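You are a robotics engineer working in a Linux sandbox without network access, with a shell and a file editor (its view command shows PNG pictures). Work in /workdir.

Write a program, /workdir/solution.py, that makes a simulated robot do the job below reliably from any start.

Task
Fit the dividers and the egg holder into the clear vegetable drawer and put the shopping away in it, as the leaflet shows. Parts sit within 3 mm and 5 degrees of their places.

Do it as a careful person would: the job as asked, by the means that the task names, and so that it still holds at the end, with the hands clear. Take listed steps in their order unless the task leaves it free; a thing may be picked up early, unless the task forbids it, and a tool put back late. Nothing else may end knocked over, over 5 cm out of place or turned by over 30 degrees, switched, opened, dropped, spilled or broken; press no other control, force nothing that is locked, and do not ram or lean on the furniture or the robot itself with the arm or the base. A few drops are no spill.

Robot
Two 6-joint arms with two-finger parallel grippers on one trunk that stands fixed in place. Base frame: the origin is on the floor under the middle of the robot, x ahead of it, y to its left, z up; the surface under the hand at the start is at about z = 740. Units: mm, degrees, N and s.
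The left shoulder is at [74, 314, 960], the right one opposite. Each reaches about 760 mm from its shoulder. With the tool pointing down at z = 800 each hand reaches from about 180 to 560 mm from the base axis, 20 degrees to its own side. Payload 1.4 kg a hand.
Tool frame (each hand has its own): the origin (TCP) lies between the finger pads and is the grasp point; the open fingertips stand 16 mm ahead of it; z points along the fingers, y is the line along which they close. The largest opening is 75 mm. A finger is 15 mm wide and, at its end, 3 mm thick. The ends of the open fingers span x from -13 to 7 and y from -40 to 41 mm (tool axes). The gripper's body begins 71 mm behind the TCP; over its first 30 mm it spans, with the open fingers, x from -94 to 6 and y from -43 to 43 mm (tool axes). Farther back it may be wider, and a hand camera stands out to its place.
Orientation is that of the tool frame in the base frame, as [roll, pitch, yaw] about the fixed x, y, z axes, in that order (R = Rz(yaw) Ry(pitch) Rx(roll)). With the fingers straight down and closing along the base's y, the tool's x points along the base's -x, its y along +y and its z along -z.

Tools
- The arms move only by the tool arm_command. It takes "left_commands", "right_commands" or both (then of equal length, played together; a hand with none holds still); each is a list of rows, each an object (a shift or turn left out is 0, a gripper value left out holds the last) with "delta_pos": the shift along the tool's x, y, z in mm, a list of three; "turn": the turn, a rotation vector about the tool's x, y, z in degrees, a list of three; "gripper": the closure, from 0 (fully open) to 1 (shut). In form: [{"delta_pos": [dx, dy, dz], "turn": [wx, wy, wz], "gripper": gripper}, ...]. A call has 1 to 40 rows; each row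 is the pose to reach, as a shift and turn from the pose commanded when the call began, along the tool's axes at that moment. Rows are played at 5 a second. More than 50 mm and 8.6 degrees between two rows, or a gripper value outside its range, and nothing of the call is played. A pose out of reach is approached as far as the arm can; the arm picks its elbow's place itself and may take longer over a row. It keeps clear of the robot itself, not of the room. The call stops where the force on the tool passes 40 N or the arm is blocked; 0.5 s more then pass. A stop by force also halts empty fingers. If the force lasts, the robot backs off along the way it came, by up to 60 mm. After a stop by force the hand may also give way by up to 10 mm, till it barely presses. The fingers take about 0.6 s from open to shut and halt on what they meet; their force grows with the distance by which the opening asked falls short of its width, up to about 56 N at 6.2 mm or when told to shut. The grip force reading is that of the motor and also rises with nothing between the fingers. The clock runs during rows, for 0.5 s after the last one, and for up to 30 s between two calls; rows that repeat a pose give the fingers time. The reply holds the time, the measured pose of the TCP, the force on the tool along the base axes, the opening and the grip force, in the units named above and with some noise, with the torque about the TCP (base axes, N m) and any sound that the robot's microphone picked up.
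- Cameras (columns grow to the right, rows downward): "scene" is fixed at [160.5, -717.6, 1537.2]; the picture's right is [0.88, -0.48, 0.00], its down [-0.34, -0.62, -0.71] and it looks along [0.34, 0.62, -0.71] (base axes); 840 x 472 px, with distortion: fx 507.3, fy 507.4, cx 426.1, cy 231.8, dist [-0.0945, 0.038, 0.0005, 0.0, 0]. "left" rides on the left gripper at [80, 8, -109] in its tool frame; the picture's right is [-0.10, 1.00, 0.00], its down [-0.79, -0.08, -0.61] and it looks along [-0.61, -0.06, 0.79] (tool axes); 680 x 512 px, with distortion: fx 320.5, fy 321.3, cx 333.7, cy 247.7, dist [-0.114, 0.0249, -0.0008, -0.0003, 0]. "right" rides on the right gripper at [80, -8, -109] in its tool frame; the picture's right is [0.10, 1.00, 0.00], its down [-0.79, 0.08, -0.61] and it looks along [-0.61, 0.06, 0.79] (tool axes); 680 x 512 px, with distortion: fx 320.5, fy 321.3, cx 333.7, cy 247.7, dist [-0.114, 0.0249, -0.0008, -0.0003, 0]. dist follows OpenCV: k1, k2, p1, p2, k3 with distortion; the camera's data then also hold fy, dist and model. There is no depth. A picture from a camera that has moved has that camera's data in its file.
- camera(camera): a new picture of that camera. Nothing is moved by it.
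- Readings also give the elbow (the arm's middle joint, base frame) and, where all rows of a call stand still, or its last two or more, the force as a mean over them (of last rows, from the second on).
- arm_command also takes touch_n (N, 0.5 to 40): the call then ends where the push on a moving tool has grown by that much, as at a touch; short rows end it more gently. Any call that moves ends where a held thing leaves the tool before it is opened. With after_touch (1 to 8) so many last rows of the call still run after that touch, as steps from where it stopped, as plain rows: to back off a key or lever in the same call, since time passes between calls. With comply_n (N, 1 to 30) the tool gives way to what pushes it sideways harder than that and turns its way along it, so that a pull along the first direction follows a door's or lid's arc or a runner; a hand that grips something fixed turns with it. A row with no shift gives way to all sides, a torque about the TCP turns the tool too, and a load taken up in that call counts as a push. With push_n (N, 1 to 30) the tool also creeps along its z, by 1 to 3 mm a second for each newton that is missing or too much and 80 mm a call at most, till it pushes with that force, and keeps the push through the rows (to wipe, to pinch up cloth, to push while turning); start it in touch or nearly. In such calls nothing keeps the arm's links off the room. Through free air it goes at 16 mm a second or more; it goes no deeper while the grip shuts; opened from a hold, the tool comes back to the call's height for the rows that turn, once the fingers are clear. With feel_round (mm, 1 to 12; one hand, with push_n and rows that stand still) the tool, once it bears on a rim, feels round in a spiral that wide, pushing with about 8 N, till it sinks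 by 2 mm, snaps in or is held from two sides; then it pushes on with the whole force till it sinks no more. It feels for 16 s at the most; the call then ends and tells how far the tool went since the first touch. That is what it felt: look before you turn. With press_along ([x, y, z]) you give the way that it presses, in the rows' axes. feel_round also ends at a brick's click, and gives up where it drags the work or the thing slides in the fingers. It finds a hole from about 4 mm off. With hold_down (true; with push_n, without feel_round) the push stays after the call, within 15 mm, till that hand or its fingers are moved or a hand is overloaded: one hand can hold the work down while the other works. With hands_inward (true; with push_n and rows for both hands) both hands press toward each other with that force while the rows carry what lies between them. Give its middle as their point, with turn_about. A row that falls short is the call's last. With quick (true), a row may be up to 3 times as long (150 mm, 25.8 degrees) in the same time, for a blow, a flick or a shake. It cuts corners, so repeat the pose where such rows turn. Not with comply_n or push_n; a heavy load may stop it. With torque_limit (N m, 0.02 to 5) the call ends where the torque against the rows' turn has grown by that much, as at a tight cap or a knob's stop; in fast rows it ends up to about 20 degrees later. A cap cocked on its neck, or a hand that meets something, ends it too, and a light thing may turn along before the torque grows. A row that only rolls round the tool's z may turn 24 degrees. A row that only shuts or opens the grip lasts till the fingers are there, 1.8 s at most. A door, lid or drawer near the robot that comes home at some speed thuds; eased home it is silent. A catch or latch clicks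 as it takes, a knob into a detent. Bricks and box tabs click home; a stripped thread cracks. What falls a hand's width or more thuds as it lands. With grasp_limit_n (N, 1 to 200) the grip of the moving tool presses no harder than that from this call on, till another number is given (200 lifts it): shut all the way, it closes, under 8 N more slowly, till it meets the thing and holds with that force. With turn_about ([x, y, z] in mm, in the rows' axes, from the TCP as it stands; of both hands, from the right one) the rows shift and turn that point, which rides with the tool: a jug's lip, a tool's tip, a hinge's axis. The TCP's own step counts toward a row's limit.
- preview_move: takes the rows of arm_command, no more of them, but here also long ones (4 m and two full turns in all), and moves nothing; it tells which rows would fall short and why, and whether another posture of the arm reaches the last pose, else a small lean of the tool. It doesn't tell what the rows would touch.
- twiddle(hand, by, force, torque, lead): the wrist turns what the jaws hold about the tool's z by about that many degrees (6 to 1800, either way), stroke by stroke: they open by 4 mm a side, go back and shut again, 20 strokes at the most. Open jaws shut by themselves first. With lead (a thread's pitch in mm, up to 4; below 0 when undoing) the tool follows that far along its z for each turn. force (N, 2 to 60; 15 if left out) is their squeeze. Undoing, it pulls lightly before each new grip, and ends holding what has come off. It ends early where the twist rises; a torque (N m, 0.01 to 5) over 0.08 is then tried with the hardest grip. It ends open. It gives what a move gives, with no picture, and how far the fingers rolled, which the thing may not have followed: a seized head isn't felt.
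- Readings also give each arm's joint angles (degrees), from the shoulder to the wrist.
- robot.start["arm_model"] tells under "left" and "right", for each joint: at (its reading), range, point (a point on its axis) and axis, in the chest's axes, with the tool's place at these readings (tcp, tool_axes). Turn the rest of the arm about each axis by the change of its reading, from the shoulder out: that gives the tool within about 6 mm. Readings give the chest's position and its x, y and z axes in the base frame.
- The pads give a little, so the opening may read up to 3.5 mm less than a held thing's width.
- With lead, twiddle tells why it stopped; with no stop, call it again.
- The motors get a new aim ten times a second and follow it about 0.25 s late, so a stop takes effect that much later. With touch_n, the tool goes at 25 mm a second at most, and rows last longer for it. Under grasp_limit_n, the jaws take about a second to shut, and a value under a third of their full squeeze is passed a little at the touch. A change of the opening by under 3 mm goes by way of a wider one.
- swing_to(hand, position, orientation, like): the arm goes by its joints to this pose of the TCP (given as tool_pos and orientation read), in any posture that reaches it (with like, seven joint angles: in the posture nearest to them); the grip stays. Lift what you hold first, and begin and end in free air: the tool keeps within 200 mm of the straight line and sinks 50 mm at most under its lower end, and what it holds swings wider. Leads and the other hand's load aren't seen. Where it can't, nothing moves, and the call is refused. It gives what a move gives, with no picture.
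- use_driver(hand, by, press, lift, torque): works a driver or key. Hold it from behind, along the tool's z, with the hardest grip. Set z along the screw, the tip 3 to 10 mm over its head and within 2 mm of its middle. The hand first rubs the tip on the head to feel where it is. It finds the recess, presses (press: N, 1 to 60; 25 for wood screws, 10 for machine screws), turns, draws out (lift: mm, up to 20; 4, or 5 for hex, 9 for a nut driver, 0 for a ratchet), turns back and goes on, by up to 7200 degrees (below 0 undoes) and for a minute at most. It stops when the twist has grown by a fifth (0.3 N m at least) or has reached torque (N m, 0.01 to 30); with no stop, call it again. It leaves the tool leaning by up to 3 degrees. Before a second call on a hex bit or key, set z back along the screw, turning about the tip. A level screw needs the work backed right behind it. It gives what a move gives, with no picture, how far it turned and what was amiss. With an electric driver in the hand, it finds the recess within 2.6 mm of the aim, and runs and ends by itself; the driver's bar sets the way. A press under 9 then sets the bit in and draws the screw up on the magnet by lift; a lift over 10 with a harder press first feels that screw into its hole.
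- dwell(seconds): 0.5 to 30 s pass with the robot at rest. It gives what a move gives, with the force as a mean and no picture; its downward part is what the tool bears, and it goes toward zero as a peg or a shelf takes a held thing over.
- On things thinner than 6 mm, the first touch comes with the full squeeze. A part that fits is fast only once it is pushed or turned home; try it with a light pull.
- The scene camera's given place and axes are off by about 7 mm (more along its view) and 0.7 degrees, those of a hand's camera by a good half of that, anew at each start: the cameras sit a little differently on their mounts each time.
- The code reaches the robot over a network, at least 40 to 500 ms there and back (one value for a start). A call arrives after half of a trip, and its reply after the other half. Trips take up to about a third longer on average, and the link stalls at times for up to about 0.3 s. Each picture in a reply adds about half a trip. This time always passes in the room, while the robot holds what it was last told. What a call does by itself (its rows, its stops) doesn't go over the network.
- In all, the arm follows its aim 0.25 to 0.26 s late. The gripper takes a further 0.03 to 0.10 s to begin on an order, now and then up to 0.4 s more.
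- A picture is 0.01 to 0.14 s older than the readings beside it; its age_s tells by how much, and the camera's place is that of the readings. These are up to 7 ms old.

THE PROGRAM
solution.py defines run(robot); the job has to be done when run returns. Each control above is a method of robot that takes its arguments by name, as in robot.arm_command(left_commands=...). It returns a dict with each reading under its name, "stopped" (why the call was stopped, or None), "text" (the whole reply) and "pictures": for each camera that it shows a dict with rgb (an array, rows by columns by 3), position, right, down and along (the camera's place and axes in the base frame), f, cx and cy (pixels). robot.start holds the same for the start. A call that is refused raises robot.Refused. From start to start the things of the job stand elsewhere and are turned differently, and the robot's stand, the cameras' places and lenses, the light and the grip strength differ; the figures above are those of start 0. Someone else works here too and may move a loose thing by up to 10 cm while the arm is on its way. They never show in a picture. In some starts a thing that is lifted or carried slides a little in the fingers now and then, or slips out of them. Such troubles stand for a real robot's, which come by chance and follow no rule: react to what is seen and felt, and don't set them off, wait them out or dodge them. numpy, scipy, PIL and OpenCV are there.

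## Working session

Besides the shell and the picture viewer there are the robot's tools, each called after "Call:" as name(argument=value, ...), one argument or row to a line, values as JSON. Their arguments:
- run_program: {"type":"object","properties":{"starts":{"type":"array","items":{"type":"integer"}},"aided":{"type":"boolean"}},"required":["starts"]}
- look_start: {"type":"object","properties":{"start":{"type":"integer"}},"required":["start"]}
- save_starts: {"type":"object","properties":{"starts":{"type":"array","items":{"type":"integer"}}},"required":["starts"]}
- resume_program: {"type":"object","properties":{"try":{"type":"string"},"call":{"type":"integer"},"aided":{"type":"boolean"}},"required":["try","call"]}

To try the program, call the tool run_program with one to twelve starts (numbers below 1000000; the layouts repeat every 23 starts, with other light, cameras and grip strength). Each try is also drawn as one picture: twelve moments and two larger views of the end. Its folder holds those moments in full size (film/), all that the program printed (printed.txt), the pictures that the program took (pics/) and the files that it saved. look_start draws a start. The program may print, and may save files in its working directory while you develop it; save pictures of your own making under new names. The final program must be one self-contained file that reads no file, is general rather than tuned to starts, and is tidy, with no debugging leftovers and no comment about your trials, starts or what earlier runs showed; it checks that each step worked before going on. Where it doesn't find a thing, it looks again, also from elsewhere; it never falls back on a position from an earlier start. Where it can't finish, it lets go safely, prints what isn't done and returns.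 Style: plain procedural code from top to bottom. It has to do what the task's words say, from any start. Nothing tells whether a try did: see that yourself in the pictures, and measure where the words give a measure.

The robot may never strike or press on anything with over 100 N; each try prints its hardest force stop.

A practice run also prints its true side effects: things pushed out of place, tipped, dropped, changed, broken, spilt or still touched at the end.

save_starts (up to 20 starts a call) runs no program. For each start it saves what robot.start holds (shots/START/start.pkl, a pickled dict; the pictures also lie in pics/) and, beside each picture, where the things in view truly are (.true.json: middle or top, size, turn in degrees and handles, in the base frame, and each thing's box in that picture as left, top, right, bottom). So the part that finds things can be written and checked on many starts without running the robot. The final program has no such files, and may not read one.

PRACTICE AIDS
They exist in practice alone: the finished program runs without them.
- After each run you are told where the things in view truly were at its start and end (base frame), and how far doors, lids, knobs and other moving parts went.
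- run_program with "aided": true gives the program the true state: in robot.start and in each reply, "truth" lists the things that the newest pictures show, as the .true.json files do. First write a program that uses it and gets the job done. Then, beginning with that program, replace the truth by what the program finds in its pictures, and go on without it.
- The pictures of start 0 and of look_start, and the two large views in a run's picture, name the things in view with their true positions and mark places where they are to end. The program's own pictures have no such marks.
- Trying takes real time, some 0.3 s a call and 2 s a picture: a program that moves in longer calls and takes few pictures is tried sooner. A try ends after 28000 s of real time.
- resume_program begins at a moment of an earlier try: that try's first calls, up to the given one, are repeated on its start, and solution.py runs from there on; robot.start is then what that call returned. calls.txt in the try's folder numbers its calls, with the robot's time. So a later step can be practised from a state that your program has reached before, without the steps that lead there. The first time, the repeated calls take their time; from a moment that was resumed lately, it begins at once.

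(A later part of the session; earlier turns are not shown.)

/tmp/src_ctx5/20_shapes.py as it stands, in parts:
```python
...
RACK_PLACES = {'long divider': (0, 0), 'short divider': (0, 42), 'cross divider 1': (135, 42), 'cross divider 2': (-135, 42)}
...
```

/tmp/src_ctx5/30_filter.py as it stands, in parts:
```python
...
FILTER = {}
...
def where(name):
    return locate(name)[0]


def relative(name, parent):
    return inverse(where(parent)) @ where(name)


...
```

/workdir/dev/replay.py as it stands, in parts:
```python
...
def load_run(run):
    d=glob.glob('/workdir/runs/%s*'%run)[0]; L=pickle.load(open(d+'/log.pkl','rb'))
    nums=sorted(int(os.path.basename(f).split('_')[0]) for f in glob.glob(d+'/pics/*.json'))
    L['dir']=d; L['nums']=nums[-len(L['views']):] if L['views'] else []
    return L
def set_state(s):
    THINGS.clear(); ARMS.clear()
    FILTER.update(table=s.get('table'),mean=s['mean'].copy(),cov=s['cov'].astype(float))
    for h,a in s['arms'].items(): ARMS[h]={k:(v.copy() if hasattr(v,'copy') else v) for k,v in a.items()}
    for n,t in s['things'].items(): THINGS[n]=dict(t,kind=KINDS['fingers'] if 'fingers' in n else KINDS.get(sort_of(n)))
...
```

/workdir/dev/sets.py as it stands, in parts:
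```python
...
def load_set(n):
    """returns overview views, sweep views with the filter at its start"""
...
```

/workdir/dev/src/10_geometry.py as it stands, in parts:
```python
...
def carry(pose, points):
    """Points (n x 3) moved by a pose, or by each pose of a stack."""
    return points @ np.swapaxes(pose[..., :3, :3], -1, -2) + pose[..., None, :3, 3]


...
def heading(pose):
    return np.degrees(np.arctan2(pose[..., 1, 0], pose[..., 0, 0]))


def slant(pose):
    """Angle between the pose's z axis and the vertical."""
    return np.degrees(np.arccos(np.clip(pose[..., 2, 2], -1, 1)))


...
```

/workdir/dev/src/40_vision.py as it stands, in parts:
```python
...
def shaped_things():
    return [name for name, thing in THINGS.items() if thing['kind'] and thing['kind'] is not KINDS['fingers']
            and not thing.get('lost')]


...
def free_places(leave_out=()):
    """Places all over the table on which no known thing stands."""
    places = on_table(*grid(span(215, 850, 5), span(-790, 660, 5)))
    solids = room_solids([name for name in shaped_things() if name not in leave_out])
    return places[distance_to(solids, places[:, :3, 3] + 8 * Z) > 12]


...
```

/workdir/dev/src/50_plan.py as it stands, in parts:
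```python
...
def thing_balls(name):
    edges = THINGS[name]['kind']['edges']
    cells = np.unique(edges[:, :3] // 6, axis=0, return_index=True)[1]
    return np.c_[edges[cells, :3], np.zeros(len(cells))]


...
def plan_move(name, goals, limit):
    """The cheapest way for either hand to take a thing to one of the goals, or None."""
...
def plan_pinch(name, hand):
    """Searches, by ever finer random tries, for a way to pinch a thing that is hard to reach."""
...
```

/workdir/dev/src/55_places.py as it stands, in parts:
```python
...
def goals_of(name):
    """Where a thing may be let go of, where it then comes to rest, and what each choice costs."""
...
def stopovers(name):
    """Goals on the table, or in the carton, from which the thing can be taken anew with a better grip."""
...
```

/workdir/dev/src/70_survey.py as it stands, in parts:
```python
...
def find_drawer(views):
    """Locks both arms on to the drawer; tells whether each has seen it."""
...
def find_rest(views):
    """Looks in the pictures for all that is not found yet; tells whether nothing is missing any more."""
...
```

```bash
cd /workdir; cat > dev/t17.py <<'E'
import resource
m=lambda t: print(t,'%.0f MB'%(resource.getrusage(0).ru_maxrss/1024),'%.1f s'%time.process_time(),file=sys.stderr)
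exec(open('/workdir/dev/sets.py').read()); m('import')
o,v=load_set(5); m('views')
find_drawer(v); m('drawer')
free_places(); m('free')
find_rest(v); m('rest')
FILTER['table'] = ConvexHull(np.vstack([carry(where(name), thing_balls(name)[:, :3])[:, :2] for name in shaped_things()])).equations
del v,o
for n in ['long divider','egg 1','radish 1','mandarin 1']: 
    g=goals_of(n) if 'div' in n else stopovers(n); m('goals'); plan_move(n,g,40); m(n)
plan_pinch('mandarin 1','right'); m('pinch')
E
python3 dev/t17.py > /dev/null; grep -v '^  v\|stage\|at grasp\|strays' runs/019_start51/debug.txt | cut -c1-200 | sed -n '42,200p'
```

```text
   ends [ 0.13 -0.64  1.29 -0.09  0.05 -0.06] in drawer [-38.37 125.11   4.29] True
>> egg 6 to egg holder left cost 2.2 [1.6 0.  0. ] at [704. 364.] grasp [-5.57 -0.98 27.83] tilt 45 call 175 view 72
   gripped 42.0 miss [1.8  0.27 1.41 0.03 0.11 0.05]
   slid [ 0.59  0.07  1.53 -0.02  0.16 -0.02] doubt [1.59 0.57 0.41 0.8  2.77 0.66] cost 2.4 ['left'] True
   at release, miss [-0.68 -0.87  0.64  0.06  0.26 -0.08]
   ends [-0.47  0.09  0.23  0.42 -0.29  0.02] in drawer [-37.88  98.77  15.26] True
>> egg 2 to egg holder left cost 3.3 [1.8 1.5 0. ] at [607. 211.] grasp [ 0.86  4.88 32.77] tilt 20 call 191 view 77
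   gripped 41.4 miss [ 2.87 -0.79  2.7   0.01  0.33  0.  ]
   slid [ 0.43  0.1  -1.22 -0.12  2.12 -0.03] doubt [0.51 0.81 0.63 2.22 0.76 0.58] cost 0.6 ['left'] True
   at release, miss [-0.98 -1.14 -0.32 -0.02 -0.01  0.11]
   ends [ 0.36  0.63  0.04 -3.93 -0.55  0.03] in drawer [-37.99 153.22  14.84] True
>> egg 3 to egg holder left cost 6.9 [2.  1.8 0. ] at [611. 277.] grasp [-2.2   0.2  33.95] tilt 6 call 206 view 82
   gripped 41.0 miss [ 0.45  0.38  2.54 -0.08 -0.01  0.05]
   slid [-0.49  0.03 -0.79 -0.09  0.17 -0.01] doubt [0.69 0.57 0.92 0.93 1.84 0.61] cost 5.3 ['left'] True
   at release, miss [-0.4   0.22  0.84  0.12 -0.16  0.09]
   ends [ 0.16 -0.75 -0.56 -1.52 -1.36  0.08] in drawer [-85.35  97.84  14.54] True
>> egg 5 to egg holder left cost 3.5 [2. 0. 0.] at [560. 439.] grasp [-4.79 -3.02 32.27] tilt 26 call 223 view 87
   gripped 41.6 miss [-1.16 -1.13  0.9   0.17 -0.16 -0.03]
   slid [ 0.44  0.09 -1.72 -0.26  0.98  0.05] doubt [0.83 0.76 0.5  1.6  1.9  0.65] cost 2.0 ['left'] True
   at release, miss [ 0.31 -0.91 -0.26 -0.2   0.    0.05]
   ends [ 1.21  0.27 -0.38  1.74 -4.68  0.01] in drawer [ 9.82 97.59 14.5 ] True
>> egg 1 to egg holder left cost 9.5 [6.  0.2 0. ] at [545. 281.] grasp [ 3.28  7.3  37.73] tilt 21 call 241 view 94
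   gripped 41.6 miss [ 1.23 -0.75  0.67  0.12  0.19 -0.07]
   slid [ 0.38  0.31  0.6  -0.39  0.74 -0.06] doubt [0.58 0.73 0.63 1.78 1.13 0.61] cost 5.1 ['left'] True
   at release, miss [ 1.26  2.04  0.14 -0.36  0.46  0.03]
   ends [ 0.47 -0.06 -0.6  -1.19 -0.42  0.03] in drawer [  8.57 152.81  14.33] True
>> egg 4 to egg holder left cost 9.0 [6. 0. 0.] at [420. 427.] grasp [-7.98  0.58 37.73] tilt 21 call 258 view 100
   gripped 41.2 miss [ 0.8  -0.28 -0.31  0.22  0.03  0.25]
   slid [-0.09  0.26 -1.36 -0.19  1.9  -0.08] doubt [0.81 0.51 0.62 0.7  1.93 0.62] cost 3.3 ['left'] True
   at release, miss [ 0.5   0.26 -0.54  0.17  0.28 -0.11]
   ends [-0.95  0.33 -0.35  0.24 -2.3  -0.02] in drawer [-86.2  152.42  14.88] True
>> mandarin 1 to drawer right cost 2.9 [1.8 0.3 0.4] at [ 620. -442.] grasp [-2.83 -0.   26.  ] tilt 45 call 273 view 105
   gripped 49.0 miss [-0.55  1.07  1.21 -0.32 -0.1  -0.11]
   slid [ 0.  0. -0. -0. -0. -0.] doubt [2.09 0.52 1.62 0.64 2.9  0.74] cost 1.0 ['right'] False
   slid [-0. -0.  0.  0. -0.  0.] doubt [ 7.57  0.88  5.86  0.7  10.63  1.48] cost 1.0 ['right'] False
   slid [-0. -0. -0. -0. -0.  0.] doubt [10.5   1.14  8.13  0.76 14.76  1.96] cost 1.0 ['right'] False
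   at release, miss [-1.41 -0.07  2.18 -0.27  0.03 -0.14]
   ends [ 1.63 -3.76  1.64  0.15 -0.11 -0.01] in drawer [-0.41 29.25  4.64] True
>> mandarin 3 to drawer right cost 3.2 [1.8 0.2 0.4] at [ 528. -557.] grasp [-0.97  2.66 26.  ] tilt 45 call 295 view 112
   gripped 50.7 miss [1.54 0.36 1.14 0.05 0.19 0.07]
   slid [-0.  0.  0.  0.  0.  0.] doubt [0.87 1.93 1.63 2.73 1.17 0.74] cost 1.5 ['right'] False
   slid [ 0. -0. -0.  0.  0. -0.] doubt [2.72 6.94 5.89 9.99 3.7  1.48] cost 1.5 ['right'] False
   slid [0. 0. 0. 0. 0. 0.] doubt [ 3.75  9.62  8.16 13.87  5.1   1.96] cost 1.5 ['right'] False
   at release, miss [-1.57  0.91 -0.26 -0.32  0.12  0.21]
   ends [-2.43 -0.43  1.55 -3.8  -0.03 -0.13] in drawer [-70.03  29.01   4.55] True
>> mandarin 2 to drawer right cost 3.5 [2.5 0.6 0.1] at [ 427. -458.] grasp [-2.35 -0.14 28.9 ] tilt 15 call 316 view 121
   gripped 51.5 miss [-1.3  -0.16  0.6   0.02  0.03  0.09]
   slid [-0.4   0.14  4.34 -0.12 -0.92 -0.  ] doubt [0.69 0.88 0.63 2.22 1.4  0.83] cost 0.6 ['right'] True
   at release, miss [ 0.46  0.32 -0.53 -0.06 -0.11  0.05]
   ends [ 0.9  -1.37  0.03  0.4   0.    0.  ] in drawer [  1.12 -29.19   3.03] True
>> mandarin 4 to drawer right cost 4.9 [2.3 0.  1.5] at [ 359. -343.] grasp [-0.02  4.69 32.78] tilt 21 call 336 view 128
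   gripped 50.7 miss [ 0.48 -0.5   0.96  0.14  0.08  0.18]
   slid [-0. -0. -0. -0.  0. -0.] doubt [0.69 2.16 1.78 2.85 0.86 0.67] cost 3.1 ['right'] False
   slid [ -0.91  -0.09   4.33   0.1  -10.77  -0.02] doubt [0.45 1.75 0.83 2.84 0.8  0.72] cost 3.1 ['right'] True
   slid [ 0.47 -0.05 -0.46 -0.08 -1.53  0.02] doubt [0.41 1.24 0.83 2.14 0.76 0.71] cost 3.3 ['right'] True
   at release, miss [-0.45 -0.4   0.61 -0.27  0.29 -0.23]
   ends [-1.56  2.58 -0.39 -5.66  0.01  0.04] in drawer [-70.51 -31.27   2.61] True
>> rice cake 1 to drawer right cost 2.9 [0.8 0.  1.5] at [ 515. -322.] grasp [-3.01  0.   26.56] tilt 10 call 358 view 136
   gripped 49.8 miss [ 0.17  2.15  4.01 -0.51 -0.   -0.15]
   slid [-0.53 -0.28  0.94  0.21  0.47  0.16] doubt [0.41 0.36 0.44 0.65 0.4  0.27] cost 3.4 ['right'] True
   at release, miss [-0.75  2.39 -0.21 -0.38 -0.45  0.31]
   ends [ 0.73 -4.26  0.69  0.04  0.03 -0.48] in drawer [ -37.77 -153.01    3.69] True
>> rice cake 2 to None right cost 7.3 [6.3] at [ 718. -495.] grasp [31.43  4.44 31.82] tilt 58 call 375 view 141 PINCH [-150.25    0.     58.32   23.67   24.      1.96   11.71] off pad -4.3
   gripped 51.9 miss [ 7.13  0.17  2.27  0.27  0.39 -0.21]
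   slid to [ 577.44 -436.17  739.57] opening 50.9
rice cake 2 0.74(595,-430,168) 0.28(575,-425,168) 0.20(595,-450,8)
  found rice cake 2 [ 594.32 -431.43  740.16] was [ 577.44 -436.17  765.  ]
>> rice cake 2 to drawer right cost 9.5 [0.9 0.1 7.2] at [ 594. -431.] grasp [ 3.93 -0.   25.95] tilt 20 call 402 view 150
   gripped 50.0 miss [ 1.36  0.36  3.54 -0.05  0.17 -0.14]
   slid [-0.12  0.08 -0.04 -0.26  0.02 -0.44] doubt [0.45 0.35 0.41 0.64 0.37 0.28] cost 10.9 ['right'] True
   at release, miss [ 2.17  0.06 -0.02  0.05  0.38 -0.02]
   ends [ 1.08 -4.58  0.66  0.16  0.03 -0.86] in drawer [-39.58 -98.17   3.66] True
>> radish 1 to drawer left cost 14.7 [ 1.6  0.2 11.5] at [320. 255.] grasp [-0.48 -1.1  30.16] tilt 19 call 420 view 156
   gripped 51.7 miss [ 0.14 -0.08 -1.    0.1   0.11  0.2 ]
   slid [-0.86  0.12 -0.11 -0.21  0.21 -0.13] doubt [0.54 0.45 0.54 0.68 0.37 0.2 ] cost 13.6 ['left'] True
   at release, miss [ 0.18 -3.36  2.85  0.6   0.09  0.06]
   ends [-4.21 11.13  0.27  0.57 -0.01 -0.62] in drawer [91.63 73.21  3.27] True
>> bottle 1 to drawer right cost 1.6 [0.4 0.  0.8] at [ 359. -545.] grasp [-2.57  0.93 42.73] tilt 30 call 437 view 161
   gripped 37.2 miss [-0.81  2.16  1.14 -0.03  0.02 -0.15]
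   slid [-0.46 -0.08 -0.55  0.31 -0.27 -0.07] doubt [0.75 0.4  0.37 0.64 1.48 0.58] cost 1.2 ['right'] True
   at release, miss [-2.43  2.04  0.73 -0.09  0.14 -0.34]
   ends [ 2.23 -0.79  0.23  0.1   0.04 -0.03] in drawer [ 82.83 -92.57   3.23] True
>> bottle 2 to drawer right cost 2.7 [1.1 0.  0.3] at [ 335. -423.] grasp [ 0.    4.73 46.2 ] tilt 30 call 458 view 166
   gripped 37.4 miss [ 1.93 -2.1   0.54  0.31  0.15 -0.28]
   slid [-0.8  -0.04  0.06  0.13 -0.02 -0.03] doubt [0.35 0.78 0.39 1.49 0.41 0.58] cost 2.7 ['right'] True
   at release, miss [-0.09  0.64  0.17  0.11  0.21 -0.16]
   ends [ 0.17 -0.42  0.48  0.02 -0.    0.02] in drawer [  85.94 -146.9     3.48] True
  not seen in review egg 4
>> long divider to drawer left cost 6.8 [6.5 0.1 0. ] at [571. -42.] grasp [94.35 -0.   61.04] tilt 50 call 491 view 176
   gripped 3.4 miss [-1.05 -1.66 -0.36  0.24 -0.26 -0.62]
   call 499 t 1355.0 stopped in row 9 (left hand): the held thing left the tool; the commanded pose is now the measured one []
SETBACK the left arm stopped: stopped in row 9 (left hand): the held thing left the tool; the commanded pose is now the measured one
long divider 0.72(567,-40,91)
  found long divider [567.64 -39.32 742.97] was [572.76 -42.35 765.  ]
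>> short divider to drawer right cost 0.7 [0.5 0.1 0. ] at [610. -91.] grasp [-1.64  0.   57.85] tilt 35 call 505 view 180
   gripped 3.0 miss [ 2.74  0.37  1.87  0.01  0.23 -0.21]
   slid [ 0.93 -0.09 -0.6   0.74 -0.47  0.33] doubt [0.76 0.61 0.7  0.54 0.85 0.47] cost 0.1 ['right', 'left'] True
AGAIN the short divider does not go down
   slid [ 0.43 -0.05 -1.26 -0.08 -0.41 -0.17] doubt [0.64 0.48 0.51 0.36 0.65 0.33] cost 0.2 ['right', 'left'] True
   at release, miss [-0.47 -0.53 -1.65  0.03 -0.27  0.04]
   ends [-0.48 -0.91  0.15  0.02  0.05  0.39] in drawer [ 80.14 -51.22   3.15] True
>> cross divider 2 to drawer left cost 1.4 [0.8 0.4 0. ] at [489.  21.] grasp [13.19  0.   57.15] tilt 25 call 548 view 198
   gripped 3.0 miss [ 0.85 -0.5   0.91  0.08  0.05 -0.05]
   slid [ 0.3   0.1  -0.14 -0.5   0.91 -0.75] doubt [0.48 0.46 0.39 0.39 0.29 0.3 ] cost 0.3 ['left', 'right'] True
   at release, miss [-1.1  -1.69 -2.61  0.25 -0.07 -0.14]
   ends [-1.11  0.7  -0.08 -0.26  0.09 -0.53] in drawer [-39.53  63.71   2.92] True
>> cross divider 1 to drawer right cost 0.2 [0.1 0.1 0. ] at [ 492. -107.] grasp [-1.93  0.   57.48] tilt 15 call 569 view 206
   gripped 3.2 miss [ 0.51  2.82  1.65 -0.47  0.17  0.21]
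   slid [ 1.61 -0.16 -2.12  0.82  0.78 -0.04] doubt [0.43 0.41 0.42 0.35 0.3  0.31] cost 0.0 ['right', 'left'] True
   at release, miss [-1.03  1.26 -1.63 -0.03 -0.03 -0.  ]
   ends [-0.31 -0.25 -0.11 -0.14  0.02  0.22] in drawer [-38.67 -62.06   2.89] True
END {} {'long divider': [42.4, 1.6, 2.9, 89.8, 0.4], 'short divider': [81.0, -51.1, 3.6, -0.4, 0.1], 'cross divider 1': [-40.1, -61.3, 3.7, 0.9, 0.1], 'cross divider 2': [-39.7, 63.2, 3.2, 0.1, 0.4], import 82 MB 0.6 s
views 267 MB 1.2 s
drawer 545 MB 10.5 s
free 545 MB 10.5 s
rest 619 MB 54.3 s
goals 619 MB 54.3 s
long divider 619 MB 55.2 s
goals 619 MB 55.2 s
egg 1 619 MB 57.5 s
goals 1348 MB 60.4 s
radish 1 1348 MB 61.0 s
goals 1348 MB 61.0 s
mandarin 1 1348 MB 61.6 s
pinch 1348 MB 62.5 s
```

```bash
cd /workdir; grep -n -A32 'ends \[ 0.17 -0.42' runs/019_start51/debug.txt | cut -c1-260; python3 - <<'E'
exec(open('/workdir/dev/replay.py').read().split("if __name__")[0])
L=load_run('019_start51')
for k in (42,43,44,58,59,497,498,499):
    p=L['plays'][k]; h=p['hand']; r=p['reply']; print(k+1,h,len(p['tools']),p['tools'][0,:3,3],p['tools'][-1,:3,3],p['gripper'],r[h+'_tool_pos'],r[h+'_grip_width'],r[h+'_grasp_force'],r[h+'_ft_force'],r['stopped'])
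for k in range(170,178):
    set_state(L['views'][k]['state']); print(k,L['views'][k]['camera'],[ (n[:3]+n[-1],np.r_[relative(n,'drawer')[:3,3],heading(relative(n,'drawer')),slant(relative(n,'drawer'))].round(1).tolist()) for n in list(RACK_PLACES)+['egg holder']], where('drawer')[:3,3], heading(where('drawer')).round(1))
E
```

```text
414:   ends [ 0.17 -0.42  0.48  0.02 -0.    0.02] in drawer [  85.94 -146.9     3.48] True
415-  strays {'egg 1': np.float64(0.24), 'egg 2': np.float64(0.22), 'egg 3': np.float64(0.18), 'egg 5': np.float64(0.27)}
416-  v171 l: !eggr=0.24/0.9/49 !egg4=0.17/0.9/18
417-  v172 l: !egg4=0.18/0.8/19
418-  v173 r: !egg4=0.05/0.3/16
419-  strays {'cross divider 2': np.float64(0.65), 'rice cake 1': np.float64(0.41)}
420-  v174 r: !egg4=0.18/0.2/14
421-  not seen in review egg 4
422-  strays {'long divider': np.float64(0.41), 'egg holder': np.float64(0.46), 'cross divider 1': np.float64(0.64), 'egg 4': np.float64(0.26)}
423->> long divider to drawer left cost 6.8 [6.5 0.1 0. ] at [571. -42.] grasp [94.35 -0.   61.04] tilt 50 call 491 view 176
424-  strays {'egg 3': np.float64(0.11), 'egg 5': np.float64(0.15), 'egg 6': np.float64(0.11)}
425-  v176 l: drar=0.61/1.6/198
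426-  v177 l: drar=0.55/1.4/164 !egg1=0.19/0.6/17 !egg2=0.25/0.3/16 !bot1=0.37/0.7/12
427-   at grasp, miss [-2.01 -0.35 -0.46 -0.09  0.08  0.06] opening 19.4
428-   gripped 3.4 miss [-1.05 -1.66 -0.36  0.24 -0.26 -0.62]
429-   call 499 t 1355.0 stopped in row 9 (left hand): the held thing left the tool; the commanded pose is now the measured one []
430-SETBACK the left arm stopped: stopped in row 9 (left hand): the held thing left the tool; the commanded pose is now the measured one
431-  v178 r: !rad1=0.37/0.4/67 !egg1=0.21/0.5/18 !egg2=0.14/0.2/16 !bot1=0.27/0.2/47 !bot2=0.29/0.7/51
432-  v179 r: !eggr=0.31/0.5/13 !egg1=0.25/0.4/9 !egg2=0.20/0.4/15
433-long divider 0.72(567,-40,91)
434-  v178 r: !egg1=0.20/0.4/19 !egg2=0.14/0.2/16
435-  v179 r: !eggr=0.29/0.4/13 !egg1=0.26/0.4/8 !egg2=0.23/0.3/15
436-  found long divider [567.64 -39.32 742.97] was [572.76 -42.35 765.  ]
437->> short divider to drawer right cost 0.7 [0.5 0.1 0. ] at [610. -91.] grasp [-1.64  0.   57.85] tilt 35 call 505 view 180
438-  strays {'short divider': np.float64(0.68)}
439-  v180 r: drar=0.65/2.3/129
440-  v181 r: drar=0.62/1.2/115 !man1=0.31/0.5/9
441-   at grasp, miss [ 2.4   0.74  1.25  0.07  0.12 -0.29] opening 20.1
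442-   gripped 3.0 miss [ 2.74  0.37  1.87  0.01  0.23 -0.21]
443-  v182 r: drar=0.65/1.5/125
444-  strays {'cross divider 1': np.float64(0.61)}
445-  v183 l: drar=0.77/1.6/144 shor=0.75/1.7/38
446-   slid [ 0.93 -0.09 -0.6   0.74 -0.47  0.33] doubt [0.76 0.61 0.7  0.54 0.85 0.47] cost 0.1 ['right', 'left'] True
43 left 2 [345.39  14.73 807.31] [345.39  14.73 807.31] 1.0 [345.3, 13.5, 809.2] 3.4 51.7 [0.3, -1.1, 0.9] None
44 left 10 [348.71  10.6  827.11] [348.73  11.94 906.26] None [350.0, 12.5, 891.3] 0.0 35.8 [-0.1, 0.6, 0.1] stopped in row 9 (left hand): the held thing left the tool; the commanded pose is now the measured one
45 left 24 [349.76  11.99 892.42] [ 152.95  564.2  1024.33] None [154.3, 565.0, 1022.2] 0.0 36.2 [-0.4, -1.4, -1.4] None
59 left 2 [343.28  12.47 807.36] [343.28  12.47 807.36] 1.0 [343.3, 13.6, 807.1] 3.4 51.6 [-0.7, 0.0, 0.1] None
60 left 10 [347.33  11.36 824.87] [347.8   12.91 903.74] None [343.0, 17.1, 893.8] 3.4 51.4 [-0.6, -0.8, -2.0] None
498 left 2 [565.57  44.41 801.65] [565.57  44.41 801.65] 1.0 [564.8, 43.9, 806.7] 3.4 52.2 [1.0, -0.9, 2.0] None
499 left 11 [567.2   43.12 815.82] [566.71  43.09 912.33] None [567.5, 43.9, 884.0] 0.0 36.8 [2.3, -0.6, 0.6] stopped in row 9 (left hand): the held thing left the tool; the commanded pose is now the measured one
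500 left 24 [567.55  43.5  885.17] [ 201.97  569.41 1018.29] None [205.5, 570.6, 1017.7] 0.0 37.6 [1.3, 2.9, 1.7] None
170 right camera [('lonr', [46.0, -1.1, 1.3, 89.9, 2.0]), ('shor', [83.4, -50.7, 0.8, 0.7, 0.3]), ('cro1', [-38.2, -62.8, 3.2, -0.2, 0.1]), ('cro2', [-31.8, 63.6, 3.7, -0.1, 0.1]), ('eggr', [-31.5, 125.9, 4.4, -0.0, 0.2])] [525.43 -40.92 739.72] 1.3
171 left camera [('lonr', [46.0, -1.1, 1.4, 89.9, 1.9]), ('shor', [83.4, -50.7, 0.8, 0.7, 0.3]), ('cro1', [-38.2, -62.8, 3.2, -0.2, 0.1]), ('cro2', [-31.8, 63.6, 3.7, -0.1, 0.1]), ('eggr', [-31.5, 125.9, 4.4, -0.0, 0.2])] [525.5  -40.97 739.72] 1.3
172 left camera [('lonr', [46.1, -1.1, 1.4, 89.9, 1.9]), ('shor', [83.4, -50.7, 0.8, 0.7, 0.3]), ('cro1', [-38.2, -62.9, 3.3, -0.2, 0.1]), ('cro2', [-31.7, 63.6, 3.7, -0.1, 0.2]), ('eggr', [-31.7, 125.3, 3.3, -0.0, 0.2])] [525.51 -41.17 739.72] 1.2
173 right camera [('lonr', [46.1, -1.0, 1.6, 89.9, 1.9]), ('shor', [83.4, -50.7, 0.9, 0.7, 0.3]), ('cro1', [-38.2, -62.9, 3.3, -0.2, 0.1]), ('cro2', [-31.8, 63.1, 3.7, -0.1, 0.2]), ('eggr', [-31.7, 125.4, 3.6, 0.1, 0.2])] [525.38 -41.48 739.72] 1.3
174 right camera [('lonr', [46.1, -0.9, 1.9, 89.9, 2.0]), ('shor', [83.3, -50.8, 0.9, 0.7, 0.2]), ('cro1', [-38.2, -62.9, 3.3, -0.2, 0.1]), ('cro2', [-31.8, 63.2, 3.7, -0.1, 0.1]), ('eggr', [-31.8, 125.5, 3.9, 0.1, 0.2])] [525.37 -41.49 739.72] 1.3
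175 left camera [('lonr', [46.1, -0.9, 1.9, 89.9, 1.9]), ('shor', [83.3, -50.8, 1.0, 0.7, 0.2]), ('cro1', [-38.2, -62.9, 3.3, -0.2, 0.1]), ('cro2', [-34.1, 63.9, 3.3, -0.2, 0.3]), ('eggr', [-31.7, 125.5, 3.9, 0.1, 0.2])] [525.43 -41.59 739.72] 1.3
176 left camera [('lonr', [45.3, -1.6, 0.1, 90.0, 2.2]), ('shor', [83.3, -50.8, 1.0, 0.7, 0.2]), ('cro1', [-38.2, -63.2, 1.7, -0.3, 0.8]), ('cro2', [-34.2, 63.3, 3.9, -0.1, 0.1]), ('eggr', [-38.2, 125.3, 3.7, -0.2, 0.2])] [525.42 -41.68 739.73] 1.3
177 left camera [('lonr', [45.3, -1.6, -0.0, 89.9, 2.2]), ('shor', [83.1, -50.8, 1.2, 0.7, 0.2]), ('cro1', [-36.3, -63.2, 1.5, -0.7, 0.8]), ('cro2', [-34.4, 63.5, 3.8, -0.1, 0.1]), ('eggr', [-38.0, 125.5, 3.6, 0.0, 0.2])] [525.43 -41.69 739.72] 1.3
```

```bash
cd /workdir; python3 dev/replay.py 019_start51 171,172,173,174,175,176 2 nomask | cut -c1-400
```

```text
  strays {'egg 1': np.float64(0.24), 'egg 2': np.float64(0.22), 'egg 3': np.float64(0.18), 'egg 5': np.float64(0.27)}
  v171 l: lefs=0.87/1.1/84 leat=0.84/1.1/42 drar=0.79/1.0/230 lonr=0.89/1.0/67 carn=0.78/1.4/11 rad1=0.56/1.7/55 !eggr=0.24/0.9/49 cro1=0.60/1.6/32 cro2=0.72/0.9/57 ric1=0.58/1.5/19 shor=0.84/0.2/13 man1=0.78/0.6/13 man2=0.91/0.3/23 man3=0.81/0.3/15 man4=0.86/0.2/27 egg1=0.90/1.8/30 egg2=0.86/1.5/26 egg3=0.88/1.8/31 !egg4=0.17/0.9/18 egg5=0.81/1.7/34 egg6=0.83/1.2/26 bot1=0.67/0.5/16 bot2=0.67/0.5
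  v172 l: lefs=0.90/1.1/84 drar=0.74/1.6/257 lonr=0.78/2.5/68 carn=0.86/2.0/209 rad1=0.64/1.1/38 eggr=0.55/1.0/60 cro1=0.65/1.3/39 cro2=0.64/2.5/71 ric1=0.53/1.3/31 ric2=0.55/1.4/27 man1=0.89/0.5/25 man2=0.86/0.5/37 man3=0.84/1.0/22 man4=0.80/0.9/35 egg1=0.91/0.7/26 egg2=0.88/0.8/27 egg3=0.88/0.8/25 !egg4=0.18/0.8/19 egg5=0.91/1.1/24 egg6=0.84/1.0/28 bot2=0.58/0.2/17
  v173 r: rigs=0.96/0.4/82 leat=0.88/2.3/24 drar=0.76/0.6/135 lonr=0.60/2.7/81 carn=0.76/1.6/30 rad1=0.67/0.8/37 eggr=0.46/0.9/19 cro1=0.76/0.5/66 cro2=0.72/0.7/53 ric1=0.46/2.7/54 ric2=0.66/3.7/58 shor=0.63/1.6/11 man1=0.73/0.2/35 man2=0.70/0.8/34 man3=0.77/0.9/30 man4=0.77/1.0/34 egg1=0.77/1.1/24 egg2=0.83/0.8/21 egg3=0.80/1.1/22 !egg4=0.05/0.3/16 egg5=0.82/0.6/17 egg6=0.70/0.5/23 bot1=0.60/0.2/
  strays {'cross divider 2': np.float64(0.65), 'rice cake 1': np.float64(0.41)}
  v174 r: rigs=0.90/0.3/82 leat=0.95/1.8/52 drar=0.75/2.9/246 lonr=0.62/2.8/87 rad1=0.69/0.3/30 cro1=0.78/0.3/45 cro2=0.84/1.2/42 ric1=0.62/0.6/35 ric2=0.51/2.7/66 shor=0.66/1.5/12 man1=0.88/1.1/30 man2=0.79/0.5/15 man3=0.90/0.8/27 man4=0.72/0.2/14 egg3=0.76/0.1/10 !egg4=0.18/0.2/14 bot1=0.65/0.3/30 bot2=0.59/0.4/30
  strays {'long divider': np.float64(0.41), 'egg holder': np.float64(0.46), 'cross divider 1': np.float64(0.64), 'egg 4': np.float64(0.26)}
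  v175 l: lefs=0.90/1.0/84 drar=0.84/0.8/261 lonr=0.78/0.9/37 carn=0.87/2.8/249 rad1=0.69/0.5/29 eggr=0.60/1.3/26 cro1=0.83/1.0/21 cro2=0.84/0.6/40 ric1=0.46/1.1/19 ric2=0.63/0.3/15 man1=0.81/0.7/14 man2=0.92/0.2/12 man3=0.80/0.7/15 man4=0.84/0.8/23 !egg1=0.32/0.5/29 !egg2=0.34/1.3/27 egg3=0.42/0.6/21 egg4=0.90/0.2/26 !egg5=0.26/1.1/19 !egg6=0.21/0.7/23
  strays {'egg 3': np.float64(0.11), 'egg 5': np.float64(0.15), 'egg 6': np.float64(0.11)}
  v176 l: leat=0.93/0.7/19 drar=0.61/1.6/198 lonr=0.79/0.1/37 rad1=0.62/2.6/55 eggr=0.73/0.4/21 cro1=0.84/1.2/37 cro2=0.88/1.0/55 shor=0.70/2.0/19 man2=0.76/1.7/19 man4=0.88/0.8/17 egg3=0.95/1.3/24 egg5=0.71/1.5/28 egg6=0.90/1.6/27 bot1=0.54/0.4/15 bot2=0.64/0.3/17
```

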